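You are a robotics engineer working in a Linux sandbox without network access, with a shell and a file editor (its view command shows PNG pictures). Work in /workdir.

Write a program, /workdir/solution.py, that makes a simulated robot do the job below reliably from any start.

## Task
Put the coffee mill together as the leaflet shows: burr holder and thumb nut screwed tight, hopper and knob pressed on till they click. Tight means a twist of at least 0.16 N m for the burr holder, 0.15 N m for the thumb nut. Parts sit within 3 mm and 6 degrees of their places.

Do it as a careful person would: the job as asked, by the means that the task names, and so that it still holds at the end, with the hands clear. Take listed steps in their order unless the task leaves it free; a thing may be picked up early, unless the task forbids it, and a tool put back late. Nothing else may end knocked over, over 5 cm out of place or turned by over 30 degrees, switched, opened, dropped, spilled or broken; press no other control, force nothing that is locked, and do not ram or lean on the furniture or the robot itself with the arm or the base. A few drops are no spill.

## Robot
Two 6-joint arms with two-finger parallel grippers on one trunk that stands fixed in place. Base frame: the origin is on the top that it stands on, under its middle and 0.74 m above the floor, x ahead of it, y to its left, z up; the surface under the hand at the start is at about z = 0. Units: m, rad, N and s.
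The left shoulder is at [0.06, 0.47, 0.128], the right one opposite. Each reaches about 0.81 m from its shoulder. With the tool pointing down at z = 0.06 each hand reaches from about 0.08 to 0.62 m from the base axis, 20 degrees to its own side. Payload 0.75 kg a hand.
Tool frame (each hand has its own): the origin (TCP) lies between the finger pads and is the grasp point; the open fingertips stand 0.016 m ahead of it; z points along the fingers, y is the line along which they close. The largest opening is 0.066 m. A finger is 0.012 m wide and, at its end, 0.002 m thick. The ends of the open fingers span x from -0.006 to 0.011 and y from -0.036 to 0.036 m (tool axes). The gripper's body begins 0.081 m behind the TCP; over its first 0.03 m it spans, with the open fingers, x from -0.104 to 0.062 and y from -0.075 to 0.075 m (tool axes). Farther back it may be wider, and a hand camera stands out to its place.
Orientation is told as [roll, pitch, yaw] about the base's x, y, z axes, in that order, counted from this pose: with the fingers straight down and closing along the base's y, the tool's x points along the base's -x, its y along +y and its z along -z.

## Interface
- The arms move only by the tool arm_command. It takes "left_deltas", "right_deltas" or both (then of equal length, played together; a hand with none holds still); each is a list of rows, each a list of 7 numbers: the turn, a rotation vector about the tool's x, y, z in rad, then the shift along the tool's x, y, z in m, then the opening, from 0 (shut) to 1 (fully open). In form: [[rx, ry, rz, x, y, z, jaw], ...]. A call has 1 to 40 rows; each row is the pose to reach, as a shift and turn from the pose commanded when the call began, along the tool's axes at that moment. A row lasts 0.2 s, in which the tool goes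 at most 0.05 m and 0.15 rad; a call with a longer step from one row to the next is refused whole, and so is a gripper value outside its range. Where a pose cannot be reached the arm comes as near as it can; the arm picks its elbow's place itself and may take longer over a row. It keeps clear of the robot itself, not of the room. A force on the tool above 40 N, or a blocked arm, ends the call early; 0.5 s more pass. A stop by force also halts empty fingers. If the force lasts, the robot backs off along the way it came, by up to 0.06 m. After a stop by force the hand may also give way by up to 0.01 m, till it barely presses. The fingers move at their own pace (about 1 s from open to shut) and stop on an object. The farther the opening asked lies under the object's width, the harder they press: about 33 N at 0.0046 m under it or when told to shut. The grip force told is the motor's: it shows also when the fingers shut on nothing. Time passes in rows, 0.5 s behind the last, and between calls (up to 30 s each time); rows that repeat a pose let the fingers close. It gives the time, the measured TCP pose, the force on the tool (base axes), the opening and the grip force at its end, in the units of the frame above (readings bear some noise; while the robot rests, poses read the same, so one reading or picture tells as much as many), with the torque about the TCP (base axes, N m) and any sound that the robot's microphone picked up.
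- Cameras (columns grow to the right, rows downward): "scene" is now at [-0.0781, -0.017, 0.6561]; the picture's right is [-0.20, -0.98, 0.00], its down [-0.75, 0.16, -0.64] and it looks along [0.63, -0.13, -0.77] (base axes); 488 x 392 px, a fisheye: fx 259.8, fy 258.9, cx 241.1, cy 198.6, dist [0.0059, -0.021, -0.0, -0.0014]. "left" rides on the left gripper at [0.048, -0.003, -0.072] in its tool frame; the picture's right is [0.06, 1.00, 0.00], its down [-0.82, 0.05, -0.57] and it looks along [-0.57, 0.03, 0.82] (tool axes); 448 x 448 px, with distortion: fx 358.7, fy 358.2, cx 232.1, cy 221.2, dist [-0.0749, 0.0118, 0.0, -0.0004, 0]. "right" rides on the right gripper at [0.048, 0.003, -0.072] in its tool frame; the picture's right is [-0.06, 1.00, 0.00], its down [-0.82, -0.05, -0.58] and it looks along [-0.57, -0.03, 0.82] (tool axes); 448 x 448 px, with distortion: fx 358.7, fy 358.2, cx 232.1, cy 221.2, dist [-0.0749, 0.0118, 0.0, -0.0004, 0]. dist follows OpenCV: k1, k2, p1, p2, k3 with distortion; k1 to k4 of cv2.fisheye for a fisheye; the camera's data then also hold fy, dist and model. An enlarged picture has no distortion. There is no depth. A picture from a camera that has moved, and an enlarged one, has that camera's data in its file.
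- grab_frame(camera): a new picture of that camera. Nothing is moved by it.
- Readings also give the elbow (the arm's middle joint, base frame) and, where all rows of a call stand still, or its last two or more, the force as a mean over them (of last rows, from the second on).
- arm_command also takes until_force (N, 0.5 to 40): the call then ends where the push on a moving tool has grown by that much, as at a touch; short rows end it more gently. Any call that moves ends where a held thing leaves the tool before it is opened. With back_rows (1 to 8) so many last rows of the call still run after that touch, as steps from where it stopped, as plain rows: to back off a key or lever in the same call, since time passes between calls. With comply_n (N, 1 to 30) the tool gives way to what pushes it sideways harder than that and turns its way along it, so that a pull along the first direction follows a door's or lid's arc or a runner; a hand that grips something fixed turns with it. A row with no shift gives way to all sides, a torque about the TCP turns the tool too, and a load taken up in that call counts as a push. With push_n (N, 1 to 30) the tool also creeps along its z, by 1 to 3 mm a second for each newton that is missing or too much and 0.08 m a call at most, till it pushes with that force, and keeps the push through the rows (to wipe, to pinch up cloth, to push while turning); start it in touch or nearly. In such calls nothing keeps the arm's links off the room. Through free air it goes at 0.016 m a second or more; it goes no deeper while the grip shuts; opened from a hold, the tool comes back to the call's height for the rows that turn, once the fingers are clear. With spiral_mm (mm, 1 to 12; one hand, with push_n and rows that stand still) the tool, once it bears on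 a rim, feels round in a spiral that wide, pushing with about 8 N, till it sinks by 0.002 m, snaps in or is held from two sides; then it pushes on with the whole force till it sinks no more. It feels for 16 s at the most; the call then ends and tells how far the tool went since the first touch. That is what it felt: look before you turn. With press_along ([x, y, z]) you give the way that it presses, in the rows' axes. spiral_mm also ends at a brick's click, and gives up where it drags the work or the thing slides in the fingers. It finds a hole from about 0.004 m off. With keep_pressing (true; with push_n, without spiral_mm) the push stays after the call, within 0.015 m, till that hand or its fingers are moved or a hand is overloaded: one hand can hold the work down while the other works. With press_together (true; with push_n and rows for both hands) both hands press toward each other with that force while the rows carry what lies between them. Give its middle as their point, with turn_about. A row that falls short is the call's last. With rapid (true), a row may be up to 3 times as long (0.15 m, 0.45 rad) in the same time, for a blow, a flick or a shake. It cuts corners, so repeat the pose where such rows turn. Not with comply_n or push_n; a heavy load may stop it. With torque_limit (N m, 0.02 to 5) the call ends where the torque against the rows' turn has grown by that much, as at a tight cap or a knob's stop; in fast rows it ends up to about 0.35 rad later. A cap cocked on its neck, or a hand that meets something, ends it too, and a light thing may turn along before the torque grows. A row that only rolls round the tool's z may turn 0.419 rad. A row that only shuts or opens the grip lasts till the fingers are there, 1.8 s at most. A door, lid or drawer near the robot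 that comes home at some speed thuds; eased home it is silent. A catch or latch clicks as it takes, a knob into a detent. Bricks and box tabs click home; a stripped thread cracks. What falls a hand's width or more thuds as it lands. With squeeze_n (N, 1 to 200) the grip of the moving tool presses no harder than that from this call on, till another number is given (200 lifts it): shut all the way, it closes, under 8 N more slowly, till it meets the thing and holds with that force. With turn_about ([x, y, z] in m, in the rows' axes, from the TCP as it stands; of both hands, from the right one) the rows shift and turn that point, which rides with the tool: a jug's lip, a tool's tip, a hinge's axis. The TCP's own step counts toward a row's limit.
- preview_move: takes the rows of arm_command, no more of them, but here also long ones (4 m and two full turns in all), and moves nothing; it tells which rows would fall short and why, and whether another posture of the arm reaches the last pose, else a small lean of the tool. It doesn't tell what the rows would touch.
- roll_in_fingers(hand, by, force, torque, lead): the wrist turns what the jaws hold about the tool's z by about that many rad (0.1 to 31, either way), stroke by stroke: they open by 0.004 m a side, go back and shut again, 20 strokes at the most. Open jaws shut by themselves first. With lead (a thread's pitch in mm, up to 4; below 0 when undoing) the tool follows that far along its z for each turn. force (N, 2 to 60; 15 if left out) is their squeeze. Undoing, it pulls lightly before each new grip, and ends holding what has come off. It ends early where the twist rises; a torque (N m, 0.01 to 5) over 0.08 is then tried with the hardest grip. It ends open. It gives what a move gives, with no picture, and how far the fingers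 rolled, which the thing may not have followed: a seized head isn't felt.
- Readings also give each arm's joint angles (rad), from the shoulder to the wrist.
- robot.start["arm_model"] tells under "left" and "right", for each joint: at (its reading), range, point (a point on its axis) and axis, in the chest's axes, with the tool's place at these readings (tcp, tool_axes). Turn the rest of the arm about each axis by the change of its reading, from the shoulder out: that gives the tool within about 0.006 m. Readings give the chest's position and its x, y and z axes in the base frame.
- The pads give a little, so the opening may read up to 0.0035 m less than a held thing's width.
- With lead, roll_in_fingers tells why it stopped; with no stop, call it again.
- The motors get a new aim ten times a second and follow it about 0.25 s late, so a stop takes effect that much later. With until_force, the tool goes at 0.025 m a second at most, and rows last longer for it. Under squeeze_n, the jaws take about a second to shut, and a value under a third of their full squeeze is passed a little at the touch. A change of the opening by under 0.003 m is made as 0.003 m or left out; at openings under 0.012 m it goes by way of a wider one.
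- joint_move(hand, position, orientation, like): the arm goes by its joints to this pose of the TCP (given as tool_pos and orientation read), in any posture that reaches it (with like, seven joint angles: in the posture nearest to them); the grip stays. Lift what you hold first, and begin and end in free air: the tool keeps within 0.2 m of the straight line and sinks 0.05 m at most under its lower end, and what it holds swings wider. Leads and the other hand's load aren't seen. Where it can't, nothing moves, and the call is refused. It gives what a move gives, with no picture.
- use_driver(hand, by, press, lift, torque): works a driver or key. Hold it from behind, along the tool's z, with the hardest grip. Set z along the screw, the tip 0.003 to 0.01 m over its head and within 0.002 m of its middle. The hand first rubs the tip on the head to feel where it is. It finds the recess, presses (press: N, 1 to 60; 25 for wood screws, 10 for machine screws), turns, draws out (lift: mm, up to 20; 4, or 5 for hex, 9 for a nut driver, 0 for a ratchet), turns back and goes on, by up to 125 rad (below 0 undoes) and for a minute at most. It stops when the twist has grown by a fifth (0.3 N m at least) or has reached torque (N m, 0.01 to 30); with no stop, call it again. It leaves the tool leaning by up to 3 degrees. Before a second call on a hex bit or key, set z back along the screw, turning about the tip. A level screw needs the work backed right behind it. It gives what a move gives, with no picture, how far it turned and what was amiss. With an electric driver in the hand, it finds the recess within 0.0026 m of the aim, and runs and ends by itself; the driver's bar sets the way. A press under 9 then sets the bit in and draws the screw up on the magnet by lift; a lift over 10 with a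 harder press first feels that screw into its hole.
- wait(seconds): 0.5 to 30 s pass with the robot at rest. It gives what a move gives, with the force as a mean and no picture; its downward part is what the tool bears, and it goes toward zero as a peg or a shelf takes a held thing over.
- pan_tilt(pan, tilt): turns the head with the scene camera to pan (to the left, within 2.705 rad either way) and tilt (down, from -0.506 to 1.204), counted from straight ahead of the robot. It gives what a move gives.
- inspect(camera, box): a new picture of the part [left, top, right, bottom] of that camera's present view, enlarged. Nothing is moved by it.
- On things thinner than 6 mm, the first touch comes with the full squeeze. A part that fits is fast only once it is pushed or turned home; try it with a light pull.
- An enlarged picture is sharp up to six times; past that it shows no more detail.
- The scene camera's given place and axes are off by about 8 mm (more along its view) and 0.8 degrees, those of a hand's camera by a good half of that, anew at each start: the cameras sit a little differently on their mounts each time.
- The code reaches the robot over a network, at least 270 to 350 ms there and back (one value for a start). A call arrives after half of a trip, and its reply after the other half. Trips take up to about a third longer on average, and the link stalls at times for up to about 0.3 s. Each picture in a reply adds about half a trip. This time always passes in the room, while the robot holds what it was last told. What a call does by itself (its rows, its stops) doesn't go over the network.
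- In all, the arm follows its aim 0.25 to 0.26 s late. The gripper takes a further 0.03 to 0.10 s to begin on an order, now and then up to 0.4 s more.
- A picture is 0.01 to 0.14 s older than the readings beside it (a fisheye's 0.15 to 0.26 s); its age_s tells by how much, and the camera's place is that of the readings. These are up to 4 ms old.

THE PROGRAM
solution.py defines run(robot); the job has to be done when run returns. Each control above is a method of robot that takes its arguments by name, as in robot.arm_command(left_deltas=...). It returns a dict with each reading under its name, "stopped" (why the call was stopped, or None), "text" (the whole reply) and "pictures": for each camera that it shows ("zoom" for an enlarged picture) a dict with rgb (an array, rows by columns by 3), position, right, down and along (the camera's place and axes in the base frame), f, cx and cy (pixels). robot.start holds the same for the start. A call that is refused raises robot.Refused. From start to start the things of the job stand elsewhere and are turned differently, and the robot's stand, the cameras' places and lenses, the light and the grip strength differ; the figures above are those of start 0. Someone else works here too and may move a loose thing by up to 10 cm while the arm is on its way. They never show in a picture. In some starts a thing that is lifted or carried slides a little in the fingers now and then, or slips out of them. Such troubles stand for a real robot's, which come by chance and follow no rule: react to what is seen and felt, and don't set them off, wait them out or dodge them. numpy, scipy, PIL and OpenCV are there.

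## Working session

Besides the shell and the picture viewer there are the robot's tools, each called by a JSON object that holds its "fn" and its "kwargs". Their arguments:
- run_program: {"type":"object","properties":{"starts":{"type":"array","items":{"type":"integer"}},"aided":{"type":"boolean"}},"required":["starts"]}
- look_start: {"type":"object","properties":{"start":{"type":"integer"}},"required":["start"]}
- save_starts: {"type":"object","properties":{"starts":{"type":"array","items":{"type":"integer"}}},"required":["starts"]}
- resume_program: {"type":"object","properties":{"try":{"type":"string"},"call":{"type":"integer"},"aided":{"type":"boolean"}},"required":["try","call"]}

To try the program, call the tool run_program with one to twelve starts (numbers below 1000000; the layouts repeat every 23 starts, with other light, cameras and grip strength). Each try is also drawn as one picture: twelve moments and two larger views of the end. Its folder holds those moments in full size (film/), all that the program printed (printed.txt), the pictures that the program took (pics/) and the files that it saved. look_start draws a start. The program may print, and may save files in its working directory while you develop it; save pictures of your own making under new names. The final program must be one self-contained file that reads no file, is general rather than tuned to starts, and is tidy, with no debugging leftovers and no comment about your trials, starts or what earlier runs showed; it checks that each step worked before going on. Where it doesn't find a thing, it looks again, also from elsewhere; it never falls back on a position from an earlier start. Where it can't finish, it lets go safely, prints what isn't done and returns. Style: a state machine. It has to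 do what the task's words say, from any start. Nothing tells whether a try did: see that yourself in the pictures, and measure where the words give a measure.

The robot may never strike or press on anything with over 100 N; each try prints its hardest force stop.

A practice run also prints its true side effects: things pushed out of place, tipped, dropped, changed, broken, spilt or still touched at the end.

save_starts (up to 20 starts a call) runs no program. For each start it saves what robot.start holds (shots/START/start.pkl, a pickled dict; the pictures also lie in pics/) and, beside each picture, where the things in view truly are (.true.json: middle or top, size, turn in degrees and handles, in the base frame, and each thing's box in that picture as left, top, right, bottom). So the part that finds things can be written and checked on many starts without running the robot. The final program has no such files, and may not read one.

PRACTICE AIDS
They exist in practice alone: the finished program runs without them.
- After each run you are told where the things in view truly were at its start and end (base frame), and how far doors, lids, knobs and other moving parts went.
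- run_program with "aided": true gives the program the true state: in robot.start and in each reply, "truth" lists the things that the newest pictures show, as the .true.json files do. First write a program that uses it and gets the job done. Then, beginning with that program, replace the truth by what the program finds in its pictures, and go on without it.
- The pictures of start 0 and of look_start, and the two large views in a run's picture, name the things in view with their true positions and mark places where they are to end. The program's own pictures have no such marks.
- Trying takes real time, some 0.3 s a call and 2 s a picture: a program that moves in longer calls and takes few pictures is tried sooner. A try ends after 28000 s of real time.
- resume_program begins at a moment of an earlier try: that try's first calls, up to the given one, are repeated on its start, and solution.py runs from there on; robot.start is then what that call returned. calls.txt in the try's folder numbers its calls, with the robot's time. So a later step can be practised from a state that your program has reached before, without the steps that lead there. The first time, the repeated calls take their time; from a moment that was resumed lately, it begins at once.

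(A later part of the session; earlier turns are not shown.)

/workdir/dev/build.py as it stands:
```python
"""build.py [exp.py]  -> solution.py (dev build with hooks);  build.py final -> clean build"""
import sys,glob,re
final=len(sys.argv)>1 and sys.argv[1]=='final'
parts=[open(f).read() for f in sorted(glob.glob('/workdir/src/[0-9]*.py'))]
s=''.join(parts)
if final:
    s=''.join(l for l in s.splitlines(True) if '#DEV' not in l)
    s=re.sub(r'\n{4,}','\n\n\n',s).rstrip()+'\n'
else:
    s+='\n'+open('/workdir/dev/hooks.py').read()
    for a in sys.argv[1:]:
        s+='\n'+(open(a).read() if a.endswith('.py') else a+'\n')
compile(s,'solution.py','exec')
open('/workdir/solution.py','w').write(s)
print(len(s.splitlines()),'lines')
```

```bash
cd /workdir; cp -r src src_043; python3 dev/build.py final; awk 'length>120{print FILENAME": "FNR": "length}' solution.py; sed -n 1,330p solution.py
```

```text
1930 lines
solution.py: 1203: 123
solution.py: 1394: 122
solution.py: 1417: 121
solution.py: 1449: 123
solution.py: 1650: 123
solution.py: 1751: 122
solution.py: 1762: 121
solution.py: 1784: 122
from contextlib import suppress
from dataclasses import dataclass
from enum import Enum
from functools import cached_property
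from itertools import combinations, product

import cv2
import numpy as np
from scipy.spatial import ConvexHull, cKDTree
from scipy.spatial.transform import Rotation

MM = 1e-3
DEG = np.pi / 180
UP = np.array([0.0, 0.0, 1.0])
FINGERS_DOWN = np.diag([-1.0, 1.0, -1.0])


class Trouble(Exception):
    """A step did not work out."""


# ---------------------------------------------------------------- geometry

def unit(v):
    v = np.asarray(v, float)
    return v / np.maximum(np.linalg.norm(v, axis=-1, keepdims=True), 1e-12)


def turn(vector):
    return Rotation.from_rotvec(np.asarray(vector, float)).as_matrix()


def turn_vector(R):
    return Rotation.from_matrix(R).as_rotvec()


def about_z(angle):
    return turn([0, 0, angle])


def wrap(angle, period=2 * np.pi):
    return (angle + period / 2) % period - period / 2


def bearing(v):
    return np.arctan2(v[1], v[0])


def level(angle):
    return np.array([np.cos(angle), np.sin(angle), 0.0])


def between(p, q, step):
    return np.linspace(p, q, int(np.linalg.norm(q - p) / step) + 2)


def turn_between(a, b):
    axis = np.cross(a, b)
    return turn(unit(axis) * np.arctan2(np.linalg.norm(axis), np.dot(a, b)))


class Pose:
    def __init__(self, R=np.eye(3), p=(0, 0, 0)):
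        self.R, self.p = np.array(R, float), np.array(p, float)

    def __matmul__(self, other):
        return Pose(self.R @ other.R, self.world(other.p))

    def inverse(self):
        return Pose(self.R.T, -self.p @ self.R)

    def world(self, points):
        return np.asarray(points) @ self.R.T + self.p

    def local(self, points):
        return (np.asarray(points) - self.p) @ self.R

    def shifted(self, by):
        return Pose(self.R, self.p + by)

    def towards(self, other, share):
        return Pose(turn(share * turn_vector(other.R @ self.R.T)) @ self.R, self.p + share * (other.p - self.p))

    def upright(self):
        return Pose(turn_between(self.axis, UP) @ self.R, self.p)

    @property
    def axis(self):
        return self.R[:, 2]

    @property
    def yaw(self):
        return bearing(self.R[:, 0])

    @property
    def lean(self):
        return np.arccos(np.clip(self.R[2, 2], -1, 1))


def hand_pose(point, yaw, pitch=0.0):
    """Fingers down, or raised by pitch towards yaw; the camera is on the side opposite to yaw."""
    return Pose(about_z(yaw) @ turn([0, -pitch, 0]) @ FINGERS_DOWN, point)


def level_pose(point, yaw, roll):
    """Fingers level and pointing towards yaw; without roll they close sideways and the camera is below."""
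    return hand_pose(point, yaw, np.pi / 2) @ Pose(about_z(roll))


# ------------------------------------------------- shapes (given in mm)

def circle(r, z, step):
    """Points on a level circle, and its tangents there."""
    a = np.linspace(0, 2 * np.pi, max(10, int(2 * np.pi * r / step)), endpoint=False)
    return np.c_[r * np.cos(a), r * np.sin(a), z + 0 * a], np.c_[-np.sin(a), np.cos(a), 0 * a]


class Shape:
    """A thing's edges, the solids that hide edges and a cloud of points on it, with z up from its foot."""

    def __init__(self, waves=0.0):
        self.rings, self.cones, self.lines, self.faces, self.hulls = [], [], [], [], []
        self.cloud = np.zeros((0, 3))
        self.waves = waves * MM  # how far the edges of its underside stray from being round

    def lathe(self, profile, edges=(), below=(), x=0.0):
        """A turned body: its profile as (radius, height), the corners that show as edges, and those seen from below."""
        profile, at = np.array(profile, float) * MM, np.array([x * MM, 0, 0])
        self.rings += [(at, *profile[i], i in below) for i in edges + below]
        for a, b in zip(profile[:-1], profile[1:]):
            self.faces.append((at, *a, *b))
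            if b[1] - a[1] > 2 * MM:
                self.cones.append((at, *a, *b))
            for r, z in between(a, b, 7 * MM):
                self.cloud = np.vstack([self.cloud, at + circle(r, z, 7 * MM)[0]])
        return self

    def path(self, points):
        points = np.array(points, float) * MM
        self.lines += list(zip(points[:-1], points[1:]))
        return self

    def fourfold(self, points):
        """A path and its mirror images in x and y."""
        for signs in ((1, 1, 1), (1, -1, 1), (-1, 1, 1), (-1, -1, 1)):
            self.path(np.multiply(points, signs))
        return self

    def hull(self, points):
        points = np.array(points, float) * MM
        self.hulls.append(np.unique(ConvexHull(points).equations.round(7), axis=0))
        self.cloud = np.vstack([self.cloud] + [between(p, q, 10 * MM) for p, q in combinations(points, 2)])
        return self

    def box(self, xs, ys, zs, edges=True):
        self.hull([(x, y, z) for x in xs for y in ys for z in zs])
        if edges:
            corners = [(xs[0], ys[0]), (xs[1], ys[0]), (xs[1], ys[1]), (xs[0], ys[1])]
            for z in zs:
                self.path([(*c, z) for c in corners + corners[:1]])
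            for c in corners:
                self.path([(*c, z) for z in zs])
        return self

    def outline(self, eye, step):
        """Points along the edges as seen from eye, and their tangents."""
        points, tangents, lines = [np.zeros((0, 3))], [np.zeros((0, 3))], list(self.lines)
        for at, r, z, from_below in self.rings:
            if eye[2] < z or not from_below:
                ring, along = circle(r, z, step)
                points.append(at + ring)
                tangents.append(along)
        for at, r0, z0, r1, z1 in self.cones:
            d = eye - at
            c = (r0 + (r1 - r0) * (d[2] - z0) / (z1 - z0)) / max(np.hypot(d[0], d[1]), 1e-9)
            if abs(c) < 0.95:
                for a in bearing(d) + np.array([-1, 1]) * np.arccos(c):
                    lines.append((at + r0 * level(a) + z0 * UP, at + r1 * level(a) + z1 * UP))
        for p, q in lines:
            n = max(1, int(np.linalg.norm(q - p) / step))
            points.append(p + np.outer((np.arange(n) + 0.5) / n, q - p))
            tangents.append(np.tile(unit(q - p), (n, 1)))
        return np.vstack(points), np.vstack(tangents)

    def hides(self, points, eye):
        """Which of the points this shape hides from eye."""
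        far = np.linalg.norm(eye - points, axis=1)
        rays = (eye - points) / far[:, None]
        hidden, near, skin = np.zeros(len(points), bool), 0.5 * MM, 0.03 * MM
        with np.errstate(all='ignore'):
            for at, r0, z0, r1, z1 in self.faces:
                (x, y, z), (dx, dy, dz) = (points - at).T, rays.T
                if abs(z1 - z0) < 1e-6:
                    t = (z0 - z) / dz
                    r = np.hypot(x + t * dx, y + t * dy)
                    hidden |= (t > near) & (t < far) & (r > min(r0, r1)) & (r < max(r0, r1))
                    continue
                slope = (r1 - r0) / (z1 - z0)
                r, dr = r0 + slope * (z - z0) - np.sign(z1 - z0) * skin, slope * dz
                a, b, c = dx * dx + dy * dy - dr * dr, x * dx + y * dy - r * dr, x * x + y * y - r * r
                root = np.sqrt(b * b - a * c)
                for t in ((-b - root) / a, (-b + root) / a):
                    hidden |= (t > near) & (t < far) & (z + t * dz > min(z0, z1)) & (z + t * dz < max(z0, z1))
            for planes in self.hulls:
                slope = rays @ planes[:, :3].T
                t = -(points @ planes[:, :3].T + planes[:, 3] + skin) / slope
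                enter, leave = np.where(slope < 0, t, -np.inf).max(1), np.where(slope >= 0, t, np.inf).min(1)
                hidden |= (leave > enter) & (leave > 0) & (leave < far)
        return hidden


def hand_shape(opening):
    """The gripper in its tool frame; the edges are those that its own camera sees."""
    shape = Shape().box((-25, 25), (-75, 75), (-115, -81), edges=False)
    shape.box((-104, 62), (-25, 25), (-115, -81), edges=False).box((-30, 30), (-30, 30), (-200, -115), edges=False)
    for side in (-1, 1):
        def at(x, y, z):
            return x, side * (opening / MM / 2 + y), z
        shape.path([at(7.91, -0.07, 16), at(-1.91, -0.07, 16), at(-23.69, 5.99, -44)])
        shape.path([at(7.91, 2.13, 16), at(13.97, 15.01, -14)])
        shape.hull([at(x, y, 16.3) for x in (-2.2, 8.2) for y in (-0.3, 2.4)]
                   + [at(x, y, -60) for x in (-30, 24) for y in (7, 36)])
        shape.hull([at(x, y, z) for x in (-30, 32) for y in (9, 60) for z in (-81, -46)])
    return shape


OPEN_HAND = hand_shape(66 * MM)
SHAPES = {
    'jar': Shape().lathe([(0, 0), (30, 0), (30, 7), (29.15, 7), (29.15, 58.5), (24.5, 58.5), (24.5, 71.7),
                          (21.3, 71.7), (21.3, 58.5), (0, 58.5)], edges=(1, 2, 4, 7)),
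    'holder': Shape(waves=0.55)
    .lathe([(0, 13), (10.7, 13), (15.6, 13), (25.6, 13), (25.6, 0), (28.7, 0), (28.7, 13), (29.05, 13), (29.05, 17),
            (24.65, 17), (24.65, 29), (21.2, 29), (21.2, 17), (15.6, 17), (15.6, 14), (10.7, 14), (10.7, 17),
            (2.9, 17), (2.9, 23.6), (0, 23.6)], edges=(5, 8, 10, 11, 13, 16), below=(1, 2, 4))
    .fourfold([(24.26, 4.35, 17), (24.26, 4.35, 29), (20.84, 3.9, 29), (20.84, 3.9, 17)])
    .fourfold([(4, 9.9, 17), (4, 14.9, 17)]),
    'spindle': Shape().lathe([(0, 0), (12.55, 0), (12.55, 6), (11.2, 6), (5.85, 18), (5.3, 18), (5.3, 57.9),
                              (0, 57.9)], edges=(1, 2, 4, 6))
    .box((-3.4, 3.4), (-3.4, 3.4), (57.9, 70)).lathe([(2.9, 70), (2.9, 82), (1.9, 83), (0, 83)], edges=(2,)),
    'ring': Shape().lathe([(13.8, 0), (18.5, 0), (19.5, 2), (19.5, 22), (13.6, 22), (9.05, 16.2), (13.8, 0)],
                          edges=(1, 3, 4, 5), below=(0,))
    .fourfold([(19.2, 3.3, 11.1), (23.75, 3.3, 11.1), (23.75, 3.3, 3), (23.75, 1.75, 0), (23.75, 0, 0)])
    .fourfold([(23.75, 3.3, 11.1), (23.75, 0, 11.1)])
    .box((19, 23.75), (-3.3, 3.3), (3, 11.1), edges=False).box((-23.75, -19), (-3.3, 3.3), (3, 11.1), edges=False),
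    'hopper': Shape().lathe([(25.7, 0), (29.15, 0), (29.15, 50), (25.7, 50), (25.7, 0)], edges=(1, 2, 3), below=(0,))
    .lathe([(6.5, 42), (10.3, 42), (10.3, 50), (6.5, 50), (6.5, 42)], edges=(2, 3), below=(0, 1)),
    'crank': Shape().box((-9.5, 9.5), (-9.5, 9.5), (0, 12)).box((9.5, 70), (-5.25, 5.25), (0, 6))
    .fourfold([(0, 3.7, 12), (3.7, 3.7, 12), (3.7, 0, 12)])
    .lathe([(0, 0), (10.95, 0), (10.95, 6.2), (4.05, 6.2), (4.05, 25), (2.7, 25.9), (0, 26)], edges=(1, 2, 5), x=79.6),
    'nut': Shape().lathe([(0, 0), (11.9, 0), (11.9, 14.2), (7.9, 18), (0, 18)], edges=(1, 2, 3)),
    'knob': Shape().lathe([(0, 0), (9.9, 0), (13.8, 20.5), (13.55, 28), (8.1, 33), (0, 33)], edges=(1, 2, 3, 4)),
}


# ------------------------------------------------- what is known of poses

def slack(across=0.0, along=0.0, lean=0.0, spin=0.0):
    """Standard deviations of a pose in mm and degrees, across and along its parent's z."""
    return np.array([across * MM, across * MM, along * MM, lean * DEG, lean * DEG, spin * DEG])


class Frame:
    """A pose in its parent's axes. The belief holds how far it may be off."""

    def __init__(self, belief, parent, local, doubt, shape=None):
        self.belief, self.shape, self.slot = belief, shape, belief.enrol(self)
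        self.place(parent, local, doubt)

    def place(self, parent, local, doubt):
        self.parent, self.value = parent, local
        self.belief.cov[self.slot, :] = self.belief.cov[:, self.slot] = 0
        self.loosen(doubt)

    def attach(self, parent, doubt):
        self.place(parent, parent.pose().inverse() @ self.pose() if parent else self.pose(), doubt)

    def loosen(self, doubt):
        self.belief.cov[self.slot, self.slot] += np.diag(np.square(doubt))

    def tie(self, local, doubt):
        """Takes in that the frame is known to lie at this pose; all that was measured with it follows."""
        information, miss = np.zeros(len(self.belief.cov)), np.zeros(len(self.belief.cov))
        information[self.slot] = 1 / np.square(doubt)
        miss[self.slot] = np.r_[local.p - self.value.p, turn_vector(local.R @ self.value.R.T)]
        self.belief.cov = self.belief.step(np.diag(information), information * miss, 0 * miss)[1]

    def pose(self):
        return self.parent.pose() @ self.value if self.parent else self.value

    def nudge(self, step):
        self.value = Pose(turn(step[3:]) @ self.value.R, self.value.p + step[:3])

    def twists(self):
        axes = self.parent.pose().R if self.parent else np.eye(3)
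        return np.block([[axes, np.cross(self.pose().p, axes.T).T], [np.zeros((3, 3)), axes]])

    def motion(self):
        """How the frame moves (shift at the base's origin, turn) with each unknown of the belief."""
        motion = self.parent.motion() if self.parent else np.zeros((6, len(self.belief.cov)))
        motion[:, self.slot] = self.twists()
        return motion


class Belief:
    """A Kalman filter over joint offsets, camera mounts and the poses of the parts."""

    def __init__(self):
        self.frames, self.cov = [], np.zeros((0, 0))

    def enrol(self, frame):
        self.frames.append(frame)
        self.cov = np.pad(self.cov, (0, 6))
        return slice(len(self.cov) - 6, len(self.cov))

    def snapshot(self):
        return [f.value for f in self.frames], self.cov.copy()

    def restore(self, snapshot):
        for frame, value in zip(self.frames, snapshot[0]):
            frame.value = value
        self.cov = snapshot[1].copy()

    def nudge(self, step):
        for frame in self.frames:
            if step[frame.slot].any():
                frame.nudge(step[frame.slot])

    def step(self, information, pull, moved):
        """One Gauss-Newton step from the offset moved; gives the new offset and its covariance."""
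        cov = np.linalg.solve(np.eye(len(self.cov)) + self.cov @ information, self.cov)
```

```bash
cd /workdir; sed -n 330,610p solution.py
```

```text
        cov = np.linalg.solve(np.eye(len(self.cov)) + self.cov @ information, self.cov)
        offset = cov @ (pull + information @ moved)
        self.nudge(offset - moved)
        return offset, (cov + cov.T) / 2

    def bodies(self):
        return [f for f in self.frames if f.shape is not None]


# ------------------------------------------------------------- pictures

FINEST_PIXEL = 0.2 * MM
LEAST_AGREEMENT, GOOD_AGREEMENT, PLAIN_AGREEMENT = 0.5, 0.68, 0.86


def double_angle(normals):
    x, y = normals.T
    return np.c_[x * x - y * y, 2 * x * y].astype(np.float32)


class View:
    """One picture, taken by a camera whose pose is a frame of the belief."""

    def __init__(self, picture, camera, aim=np.eye(3)):
        self.camera, self.belief, self.aim = camera, camera.belief, Pose(aim)
        self.rgb = np.asarray(picture['rgb'])
        self.smooth = cv2.GaussianBlur(self.rgb.astype(np.float32), (0, 0), 0.8)
        self.focal = np.array([picture['f'], picture.get('fy', picture['f'])])
        self.centre = np.array([picture['cx'], picture['cy']])
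        self.dist = np.array(picture.get('dist', np.zeros(5)), float)
        self.fisheye = picture.get('model') == 'fisheye'
        self.size = np.array(self.rgb.shape[1::-1])

    def pose(self):
        return self.camera.pose() @ self.aim

    def project(self, points):
        k = self.dist
        if self.fisheye:
            r = np.maximum(np.hypot(points[:, 0], points[:, 1]), 1e-9)
            a = np.arctan2(r, points[:, 2])
            xy = points[:, :2] * (a * np.polyval([*k[3::-1], 1], a * a) / r)[:, None]
        else:
            xy = np.clip(points[:, :2] / np.maximum(points[:, 2:], 1e-4), -1.5, 1.5)
            (x, y), s = xy.T, (xy * xy).sum(1)
            xy = xy * (1 + k[0] * s + k[1] * s * s)[:, None] + np.c_[
                2 * k[2] * x * y + k[3] * (s + 2 * x * x), k[2] * (s + 2 * y * y) + 2 * k[3] * x * y]
        return xy * self.focal + self.centre

    def pixel(self, points):
        return self.project(self.pose().local(np.atleast_2d(points)))

    def on_level(self, pixels, z):
        """The points at height z that these pixels show."""
        goal = (np.atleast_2d(pixels) - self.centre) / self.focal
        rays = np.c_[goal, np.ones(len(goal))]
        for _ in range(12):
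            rays[:, :2] += goal - (self.project(rays) - self.centre) / self.focal
        pose = self.pose()
        rays = rays @ pose.R.T
        return pose.p + rays * ((z - pose.p[2]) / np.minimum(rays[:, 2:], -1e-3))

    def inside(self, pixels, margin=3):
        return np.all((pixels > margin) & (pixels < self.size - 1 - margin), axis=-1)

    def sample(self, pixels, image=None):
        pixels = pixels.astype(np.float32)
        return cv2.remap(self.smooth if image is None else image, pixels[..., 0], pixels[..., 1], cv2.INTER_LINEAR,
                         borderMode=cv2.BORDER_REPLICATE)

    def hidden(self, points, skip=None):
        eye, hidden = self.pose().p, np.zeros(len(points), bool)
        for body in self.belief.bodies():
            if body is not skip and not hidden.all():
                pose = body.pose()
                hidden[~hidden] = body.shape.hides(pose.local(points[~hidden]), pose.local(eye))
        return hidden

    def normals(self, pose, points, tangents):
        """Where these edge points of a thing at this pose lie in the picture, and the edges' normals there."""
        pixels = self.pixel(pose.world(points))
        along = unit(self.pixel(pose.world(points + 1e-5 * tangents)) - pixels)
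        return pixels, np.c_[-along[:, 1], along[:, 0]]

    def edges(self, body, spacing=4.0):
        """The body's visible edge points: in its own frame, as pixels, and their normals in the picture."""
        pose = body.pose()
        eye = pose.local(self.pose().p)
        points, tangents = body.shape.outline(eye, spacing * np.linalg.norm(eye) / self.focal[0])
        foreshortened = np.linalg.norm(np.cross(tangents, unit(points - eye)), axis=1)
        keep = self.inside(self.pixel(pose.world(points))) & (np.diff(np.ceil(np.cumsum(foreshortened)), prepend=0) > 0)
        if body is not self.camera.parent:
            keep[keep] = ~self.hidden(pose.world(points[keep]))
        return points[keep], *self.normals(pose, points[keep], tangents[keep])

    def share_shown(self, body):
        """How much of the body is in the picture and not behind another one."""
        points = body.pose().world(body.shape.cloud[::3])
        return np.mean(self.inside(self.pixel(points)) & ~self.hidden(points, body))

    def colour(self, body):
        """The median colour inside the body's outline."""
        pose = body.pose()
        cloud = pose.world(body.shape.cloud)
        corners = self.pixel(cloud)
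        pixels = np.array(list(product(*np.linspace(corners.min(0), corners.max(0), 30).T)))
        behind = self.on_level(pixels, cloud[:, 2].min() - 1 * MM)
        within = body.shape.hides(pose.local(behind), pose.local(self.pose().p))
        return np.median(self.sample(pixels[within][None])[0], axis=0)

    def nearest_edges(self, pixels, normals, reach):
        """Along each normal: how far off the nearest clear edge lies, and how clear it is (0 to 1)."""
        s = np.arange(-np.ceil(reach) - 2, np.ceil(reach) + 2.1, 0.5)
        along = np.c_[normals[:, 1], -normals[:, 0]]
        strip = sum(self.sample((pixels + k * along)[:, None] + s[:, None] * normals[:, None]) for k in (-1.3, 0, 1.3))
        slope, s = np.linalg.norm(strip[:, 2:] - strip[:, :-2], axis=2), s[1:-1]
        contrast = slope / (np.linalg.norm(strip[:, 1:-1], axis=2) + 75)
        contrast[:, [0, -1]] = 0
        contrast[:, 1:-1] *= (slope[:, 1:-1] >= slope[:, :-2]) & (slope[:, 1:-1] > slope[:, 2:])
        merit = np.minimum(contrast, 0.06) * np.exp(-0.5 * (s / (0.7 * reach)) ** 2)
        k, i = np.arange(len(pixels)), np.clip(merit.argmax(1), 1, len(s) - 2)
        a, b, c = slope[k, i - 1], slope[k, i], slope[k, i + 1]
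        offset = s[i] + 0.5 * np.clip(0.5 * (a - c) / np.minimum(a - 2 * b + c, -1e-6), -1, 1)
        return offset, np.clip((contrast[k, i] - 0.012) / 0.035, 0, 1)

    def sensitivity(self, body, points, normals):
        """How each point moves along its normal in the picture with each unknown of the belief."""
        pose = self.pose()
        pixels = self.project(pose.local(points))
        d = np.stack([((self.project(pose.local(points + 1e-5 * e)) - pixels) * normals).sum(1) / 1e-5
                      for e in np.eye(3)], 1)
        return pixels, np.c_[d, np.cross(points, d)] @ (body.motion() - self.camera.motion())

    def fit(self, bodies, start=None, reaches=(4, 3, 2, 1.5), noise=1.6):
        """Corrects the belief till the bodies' edges lie on the picture's edges."""
        belief = self.belief
        moved, cov = np.zeros(len(belief.cov)) if start is None else start, belief.cov
        for reach in reaches:
            matches = []
            for body in bodies:
                points, pixels, normals = self.edges(body)
                if len(points) >= 6:
                    offset, clear = self.nearest_edges(pixels, normals, reach)
                    matches.append((body, points, pixels + offset[:, None] * normals, normals, clear))
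            for _ in range(3 if matches else 0):
                information, pull = 0, 0
                for body, points, goals, normals, clear in matches:
                    pixels, J = self.sensitivity(body, body.pose().world(points), normals)
                    miss = ((goals - pixels) * normals).sum(1)
                    weight = clear / (1 + (miss / (0.4 * reach)) ** 2) ** 2 / noise ** 2
                    # A shape is never exact: its outline may be a little too large or shifted as a whole.
                    bias = np.c_[0.005 * ((pixels - pixels.mean(0)) * normals).sum(1), 0.25 * normals]
                    leak = np.linalg.solve(np.eye(3) + bias.T * weight @ bias, bias.T * weight)
                    gain = J.T * weight - J.T * weight @ bias @ leak
                    information, pull = information + gain @ J, pull + gain @ miss
                moved, cov = belief.step(information, pull, moved)
        belief.cov = cov

    def agreement(self, body):
        """The share of the body's visible edges that the picture shows."""
        _, pixels, normals = self.edges(body)
        if len(pixels) < 10:
            return 0.0
        offset, clear = self.nearest_edges(pixels, normals, 2)
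        eye = body.pose().local(self.pose().p)
        within = max(1.1, body.shape.waves * (eye[2] < 0) * self.focal[0] / np.linalg.norm(eye))
        return float(np.mean(np.minimum(2 * clear, 1) * (np.abs(offset) < within)))

    @cached_property
    def grain(self):
        """For each pixel, the direction of the edge there (as a doubled angle) times its clearness."""
        image = cv2.GaussianBlur(self.smooth, (0, 0), 0.7)
        gx, gy = cv2.Sobel(image, cv2.CV_32F, 1, 0) / 8, cv2.Sobel(image, cv2.CV_32F, 0, 1) / 8
        doubled = np.dstack([(gx * gx - gy * gy).sum(2), 2 * (gx * gy).sum(2)])
        power = np.linalg.norm(doubled, axis=2) + 1e-9
        gain = np.tanh(np.sqrt(power) / (np.linalg.norm(image, axis=2) + 25) / 0.05) / power
        return cv2.GaussianBlur(doubled * gain[..., None], (0, 0), 1.0)

    def strange_grain(self):
        """The grain, softened, without the things that the belief knows of."""
        us, vs = (np.arange(0, size, 4.0) for size in self.size)
        known = self.hidden(self.on_level(np.array(list(product(vs, us)))[:, ::-1], 0)).reshape(len(vs), len(us))
        known = cv2.resize(cv2.dilate(known.astype(np.float32), np.ones((3, 3))), self.rgb.shape[1::-1])
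        return cv2.GaussianBlur(self.grain, (0, 0), 1.5) * (1 - known[..., None])

    def match(self, pixels, normals, grain):
        """How well edges with these normals fit the picture, for each row of pixels."""
        found = self.sample(pixels, grain) * self.inside(pixels)[..., None]
        return np.einsum('rpk,pk->r', found, double_angle(normals)) / len(normals)

    def match_map(self, pixels, normals, radius):
        """How well edges with these normals fit the picture, for each shift up to radius."""
        a, b = (np.pad(self.grain[..., k], radius) for k in (0, 1))
        score = np.zeros((2 * radius + 1,) * 2, np.float32)
        for (u, v), (cos, sin) in zip(np.round(pixels).astype(int), double_angle(normals)):
            window = np.s_[v:v + 2 * radius + 1, u:u + 2 * radius + 1]
            score += cos * a[window] + sin * b[window]
        return score / len(pixels)

    def seek(self, body, tries=4):
        """Searches the picture for the body as far as the belief leaves open; gives the agreement found."""
        belief, start = self.belief, self.belief.snapshot()
        points, _, normals = self.edges(body, 3.0)
        if len(points) < 10:
            return 0.0

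        def middle():
            pixels, J = self.sensitivity(body, np.tile(body.pose().world(points.mean(0)), (2, 1)), np.eye(2))
            return pixels[0], J

        # The outline deforms (tried mode by mode) and shifts as a whole (searched by correlation).
        values, vectors = np.linalg.eigh(belief.cov)
        root, shift = vectors * np.sqrt(np.maximum(values, 0)), middle()[1]
        deformation = self.sensitivity(body, body.pose().world(points), normals)[1] - normals @ shift
        _, sizes, modes = np.linalg.svd(deformation @ root / np.sqrt(len(points)), full_matrices=False)
        counts, modes = np.minimum((1.4 * sizes[:3] + 0.3).astype(int), (12, 3, 1)), modes[:3] @ root.T
        rest = belief.cov - modes.T * (1 - 1 / np.maximum(counts, 1) ** 2) @ modes
        spread = shift @ rest @ shift.T + np.eye(2)
        radius = int(np.clip(3.5 * np.sqrt(np.linalg.eigvalsh(spread)[-1]), 4, 140))
        shifts = np.stack(np.meshgrid(*[np.arange(-radius, radius + 1)] * 2), -1)
        unlikely, candidates = (shifts @ np.linalg.inv(spread) * shifts).sum(-1), []
        for amounts in map(np.array, product(*(np.linspace(-2.4, 2.4, 2 * n + 1) if n else [0.0] for n in counts))):
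            if amounts @ amounts < 8:
                belief.nudge(amounts @ modes)
                _, pixels, normals = self.edges(body, 4.0)
                if len(pixels) >= 10:
                    score = self.match_map(pixels, normals, radius) - 0.004 * (unlikely + amounts @ amounts)
                    best = np.unravel_index(score.argmax(), score.shape)
                    candidates.append((score[best], amounts @ modes, shifts[best]))
                belief.restore(start)
        agreement, found = 0.0, start
        for _, step, offset in sorted(candidates, key=lambda candidate: -candidate[0])[:tries]:
            belief.nudge(step)
            goal = middle()[0] + offset
            for _ in range(2):
                now, shift = middle()
                move = rest @ shift.T @ np.linalg.solve(spread, goal - now)
                belief.nudge(move)
                step = step + move
            self.fit([body], start=step)
            agreement, found = max((agreement, found), (self.agreement(body), belief.snapshot()), key=lambda r: r[0])
            belief.restore(start)
            if agreement > PLAIN_AGREEMENT:
                break
        belief.restore(found)
        return agreement


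def picture_pose(picture):
    axes = np.c_[picture['right'], picture['down'], picture['along']]
    return Pose(Rotation.from_matrix(axes).as_matrix(), picture['position'])


class Camera(Frame):
    """A camera on its mount. carrier is what it rides on, as the robot reads it."""

    def __init__(self, belief, link, name, parent, carrier, picture, doubt):
        self.link, self.name, self.lens, self.carrier = link, name, picture, carrier
        self.nominal = carrier.inverse() @ picture_pose(picture)
        super().__init__(belief, parent, self.nominal, doubt)

    def look(self, points=None, margin=0.0):
        """A new picture; with points, enlarged to show them and a margin (m) around."""
        if points is not None:
            whole = View(self.lens, self)
            pixels, depth = whole.pixel(points), np.linalg.norm(points - self.pose().p, axis=1).min()
            scale = whole.focal[0] / depth
            share = max(*((np.ptp(pixels, axis=0) + 2 * margin * scale) / whole.size), scale * FINEST_PIXEL, 1 / 6)
            if share < 0.8:
                half = share * whole.size / 2
                middle = np.clip((pixels.min(0) + pixels.max(0)) / 2, half, whole.size - half)
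                box = [int(v) for v in (*(middle - half), *(middle + half))]
                picture = self.link.call('inspect', camera=self.name, box=box)['pictures']['zoom']
                aim = (self.carrier @ self.nominal).R.T @ picture_pose(picture).R
                return View(picture, self, aim if np.linalg.norm(turn_vector(aim)) > 0.7 * DEG else np.eye(3))
        return View(self.link.call('grab_frame', camera=self.name)['pictures'][self.name], self)


# ------------------------------------------------------------------ arms

JOINTS = [0, 1, 3, 4, 5, 6]
```

```bash
cd /workdir; sed -n 610,880p solution.py
```

```text
JOINTS = [0, 1, 3, 4, 5, 6]
FULL_OPENING = 0.066
TIP = 16 * MM
PLAY = slack(1.0, 1.6, 0.4, 0.35)
JOINT_OFFSETS = np.array([0.6, 0.6, 0.6, 2.0, 1.4, 3.0]) * DEG
STRETCHED_ELBOW, STRAIGHT_WRIST, ROLL_RANGE = 0.33, 0.25, 2.88
STIFFNESS, WRIST_FRICTION = np.array([200, 225, 360, 50, 50, 12]), 0.04


def read_pose(reply, side):
    angles = Rotation.from_euler('xyz', reply[side + '_orientation']).as_matrix()
    return Pose(angles @ FINGERS_DOWN, reply[side + '_tool_pos'])


class Arm(Frame):
    """An arm. Its unknowns are the offsets of its joints; tool and camera hang on it as frames."""

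    def __init__(self, belief, link, side):
        self.link, self.side, self.sign = link, side, 1 if side == 'left' else -1
        model, start = link.start['arm_model'][side], link.start
        chest = Pose(np.array(start['chest axes']).T, start['chest position'])
        self.zero = np.array(model['at'])[JOINTS]
        self.limits = np.array(model['range'])[JOINTS] + [0.06, -0.06]
        self.limits[2, 0] = STRETCHED_ELBOW
        self.axes = unit(np.array(model['axis'])[JOINTS] @ chest.R.T)
        self.pivots = chest.world(np.array(model['point'])[JOINTS])
        self.home = chest @ Pose(Rotation.from_matrix(np.array(model['tool_axes']).T).as_matrix(), model['tcp'])
        self.shoulder, self.roll_sign = self.pivots[1], np.sign(self.axes[5] @ self.home.axis)
        super().__init__(belief, None, np.zeros(6), JOINT_OFFSETS)
        self.read = self.aim = read_pose(start, side)
        self.q = np.array(start[side + '_joint angles'])[JOINTS]
        self.trim = np.zeros((2, 6))
        self.jaw, self.width = 1.0, start[side + '_grip_width']
        self.load, self.load_width = None, 0.0
        self.tool = Frame(belief, self, Pose(), PLAY, hand_shape(self.width))
        self.camera = Camera(belief, link, side, self.tool, self.read, start['pictures'][side], slack(4.5, 5, 0.3, 0.3))

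    def chain(self, q):
        """The joints' axes, points on them, and the tool's pose at the angles q."""
        moved, axes, pivots = Pose(), [], []
        for axis, pivot, R in zip(self.axes, self.pivots, turn(self.axes * (q - self.zero)[:, None])):
            axes.append(moved.R @ axis)
            pivots.append(moved.world(pivot))
            moved = moved @ Pose(R, pivot - R @ pivot)
        return np.array(axes), np.array(pivots), moved @ self.home

    def solve(self, goal, q):
        """The angles nearest to q that give the pose, or None."""
        for _ in range(25):
            axes, pivots, pose = self.chain(q)
            miss = np.r_[goal.p - pose.p, 0.2 * turn_vector(goal.R @ pose.R.T)]
            if np.linalg.norm(miss) < 1e-6:
                return q
            J = np.vstack([np.cross(axes, pose.p - pivots).T, 0.2 * axes.T])
            step = np.linalg.solve(J.T @ J + 1e-6 * np.eye(6), J.T @ miss)
            q = q + step / max(1.0, np.abs(step).max() / 0.4)
        return None

    def pose(self):
        return self.chain(self.q + self.value)[2]

    def tool_at(self, q):
        return self.chain(q + self.value)[2] @ self.tool.value

    def nudge(self, step):
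        self.value = self.value + step

    def twists(self):
        axes, pivots, _ = self.chain(self.q + self.value)
        return np.vstack([np.cross(pivots, axes).T, axes.T])

    def update(self, reply):
        """Takes in new readings. What was known of the tool's play fades as the arm moves."""
        read, told = read_pose(reply, self.side), np.array(reply[self.side + '_joint angles'])[JOINTS]
        way = np.linalg.norm(read.p - self.read.p) / 0.15 + np.linalg.norm(turn_vector(read.R @ self.read.R.T)) / 1.5
        q = self.solve(read, told)
        self.read, self.camera.carrier, self.q = read, read, told if q is None else q
        kept = np.exp(-way - 0.03 * min(way / 0.005, 1))
        self.tool.value = Pose().towards(self.tool.value, kept)
        self.belief.cov[self.tool.slot, :] *= kept
        self.belief.cov[:, self.tool.slot] *= kept
        self.tool.loosen(PLAY * np.sqrt(1 - kept ** 2))
        width = reply[self.side + '_grip_width']
        if abs(width - self.width) > 0.2 * MM:
            self.width, self.tool.shape = width, hand_shape(width)

    def angles_for(self, goal, near=None):
        """The joint readings at which the tool truly has this pose, or None where it is out of reach.

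        The wrist bends down for a tool that points down, and up for a level one.
        """
        bend = 1 if goal.axis[2] < -0.4 else -1
        if near is None:
            waist = -self.sign * bearing(goal.p - 0.2 * goal.axis - self.shoulder)
            near = np.array([waist, 0.1, 1.4, 0, 1.6, 0] if bend > 0 else [waist, -0.2, 2.6, 0, -0.85, 0])
            pose = self.chain(near)[2]
            swung = turn_between(pose.axis, goal.axis) @ pose.R
            near[5] = turn_vector(goal.R @ swung.T) @ goal.axis * self.roll_sign
        q = self.solve(goal @ self.tool.value.inverse(), near + self.value)
        if q is None:
            return None
        q = q - self.value
        fits = np.all((q > self.limits[:, 0]) & (q < self.limits[:, 1])) and bend * q[4] > STRAIGHT_WRIST
        return q if fits else None

    def reaches(self, *goals, roll=ROLL_RANGE):
        return all(q is not None and abs(q[5]) < roll for q in map(self.angles_for, goals))

    def is_level(self):
        return self.q[4] < 0

    def lag(self, q, heading):
        """How far the aim must lie off q against weight and friction, for joints that go this way (-1 to 1)."""
        _, pivots, pose = self.chain(q)
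        reach = np.linalg.norm((pose.p - 0.11 * pose.axis - pivots[1])[:2]) - 0.4
        sag = np.array([0, -20 - 60 * reach, -6.5, 0, 0, 0]) * 1e-3
        band = np.array([2.3, 16 + 36 * reach, 6.5, 2.8, 3.5, 3.2]) * 1e-3
        low, high = sag - band + self.trim[0], sag + band + self.trim[1]
        return (high + low) / 2 + heading * np.maximum(high - low, 0) / 2

    def strain(self, q, push):
        """How far the aim must lie off q for the tool to push down with this force."""
        axes, pivots, pose = self.chain(q)
        return np.cross(axes, pose.p - pivots) @ -UP * (push + min(push, 3.0)) / STIFFNESS

    def command(self, rows, aim, **options):
        """Sends rows that end at aim; gives the reason if not all of them ran."""
        reply = self.link.call('arm_command', **{self.side + '_deltas': [[*row, self.jaw] for row in rows]}, **options)
        short = 'out of reach' in reply['text'] or np.linalg.norm(turn_vector(aim.R @ self.read.R.T)) > 0.25
        self.aim, stop = aim, reply['stopped'] or short and 'it fell short'
        if stop:
            self.swing(self.q)
        if self.load and self.width < max(self.load_width - 10 * MM, 0.5 * self.load_width):
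            lost, self.load = self.load, None
            lost.upset = True
            lost.forget()
            raise Trouble(f'the {lost.name} has left the {self.side} hand')
        return stop

    def rows(self, aims):
        rows, last = [], self.aim
        for aim in aims:
            n = int(max(np.linalg.norm(aim.p - last.p) / 0.048, np.linalg.norm(turn_vector(aim.R @ last.R.T)) / 0.145))
            for k in range(n + 1):
                step = self.aim.inverse() @ last.towards(aim, (k + 1) / (n + 1))
                rows.append([*turn_vector(step.R), *step.p])
            last = aim
        return rows

    def follow(self, path, push=None, **stops):
        """Goes through these joint angles, leading each joint against its friction, and comes to rest there.

        push is the downward force to hold; None says that the way is free, so that the friction can be learnt.
        With stops (until_force), the move may end early.
        """
        aims, heading, turned = [], np.zeros(6), self.q.copy()
        for i, q in enumerate(path):
            ahead = path[min(i + 1, len(path) - 1)] - turned
            heading = np.where(np.abs(ahead) > 0.6e-3, np.sign(ahead), heading)
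            turned = np.where(np.abs(ahead) > 0.6e-3, q, turned)
            aims.append(self.chain(q + self.lag(q, heading) + self.strain(q, push or 0))[2])
        aims += [aims[-1]] * 2 + [self.chain(q + self.lag(q, 0) + self.strain(q, push or 0))[2]]
        while aims:
            n = next((k for k in range(1, len(aims)) if np.linalg.norm(turn_vector(aims[k].R @ self.aim.R.T)) > 2.8),
                     len(aims))
            while n > 1 and len(self.rows(aims[:n])) > 40:
                n = min(n - 1, 36)
            stop = self.command(self.rows(aims[:n]), aims[n - 1], **stops)
            if stop and stops:
                return
            if stop:
                raise Trouble(f'the {self.side} arm did not get there: {stop}')
            aims = aims[n:]
        if push is None:
            self.trim[(heading > 0).astype(int), range(6)] += 0.4 * np.abs(heading) * np.clip(q - self.q, -6e-3, 6e-3)
            self.trim = np.clip(self.trim, -8e-3, 8e-3)

    def line(self, start, q, goal, step):
        """Joint angles along a straight way from the pose start (at q) to goal."""
        end = self.angles_for(goal)
        if end is None:
            raise Trouble(f'the {self.side} hand cannot reach {np.round(goal.p, 3)}')
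        roll = (end[5] - q[5]) * self.roll_sign
        unrolled = goal @ Pose(about_z(-roll))
        angle = np.linalg.norm(turn_vector(unrolled.R @ start.R.T)) + abs(roll)
        n = int(max(np.linalg.norm(goal.p - start.p) / step, angle / 0.12)) + 1
        path = []
        for k in range(1, n + 1):
            guess = q + (end - q) / (n + 1 - k)
            found = self.angles_for(start.towards(unrolled, k / n) @ Pose(about_z(k / n * roll)), guess)
            q = guess if found is None else found
            path.append(q)
        return path

    def path(self, goals, step):
        """Joint angles along straight lines through these true poses, easing in at the end."""
        path, start, q = [], self.tool.pose(), self.q
        for goal in goals:
            path += self.line(start, q, goal, step)
            start, q = goal, path[-1]
        if len(path) > 3:
            path[-1:] = [path[-2] + (path[-1] - path[-2]) * share for share in (0.65, 0.92, 1.0)]
        return path

    def go(self, goal, step=0.015, push=None, **stops):
        self.follow(self.path([goal], step), push, **stops)

    def settle(self, goal, within=0.7 * MM):
        """Corrects the tool's pose till it is as near to goal as asked."""
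        for _ in range(3):
            miss = goal.inverse() @ self.tool.pose()
            if np.linalg.norm(miss.p * [1, 1, 0.6]) < within and np.linalg.norm(turn_vector(miss.R)) < 0.7 * DEG:
                break
            self.go(goal)

    def press(self, force):
        """Stays where it is and pushes down with this force."""
        self.follow([self.q] * 2, force)

    def roll(self, angle, rate=0.4, limit=None):
        """Turns the wrist alone, clockwise as seen from behind; tells whether it has met the torque limit."""
        rows, options = int(abs(angle) / rate) + 1, {'torque_limit': limit} if limit else {}
        for steps in np.array_split(np.full(rows, angle / rows), int(max(abs(angle) / 3.0, rows / 38)) + 1):
            turns = np.cumsum([*steps, 0])
            stop = self.command([[0, 0, a, 0, 0, 0] for a in turns], self.aim @ Pose(about_z(turns[-1])), **options)
            if stop and 'torque' not in stop:
                raise Trouble(f'the {self.side} wrist did not turn: {stop}')
            if stop or limit and np.sign(angle) * self.twist() > limit + WRIST_FRICTION:
                return True
        return False

    @property
    def rolled(self):
        """How far the wrist stands turned clockwise from its middle."""
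        return self.roll_sign * self.q[5]

    def swing(self, q):
        """Goes by the joints to these angles. This also ties the aim to a known pose."""
        aim = self.chain(q + self.lag(q, 0))[2]
        self.link.call('joint_move', hand=self.side, position=list(aim.p), like=list(np.insert(q, 2, 0.0)),
                       orientation=list(Rotation.from_matrix(aim.R @ FINGERS_DOWN).as_euler('xyz')))
        self.aim = aim

    def open(self, opening):
        """Opens the fingers this wide; 0 shuts them with all their force."""
        self.jaw = float(np.clip(opening / FULL_OPENING, 0, 1))
        self.command([[0] * 6] * 2, self.aim)

    def twist(self):
        """The torque with which the held thing resists a clockwise turn."""
        return self.link.reply[self.side + '_wrist_torque'][2]


class Link:
    """Passes calls to the robot, hands the readings to the arms and keeps what was heard."""

    def __init__(self, robot):
        self.robot, self.start, self.reply, self.arms, self.heard = robot, robot.start, robot.start, [], ''

    def call(self, name, **arguments):
        try:
            reply = getattr(self.robot, name)(**arguments)
        except self.robot.Refused as refusal:
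            raise Trouble(f'{name} was refused: {refusal}') from None
        self.heard += f" {reply['heard']}" if reply.get('heard') else ''
        if 'left_tool_pos' in reply:
            self.reply = reply
            for arm in self.arms:
                arm.update(reply)
        return reply
```

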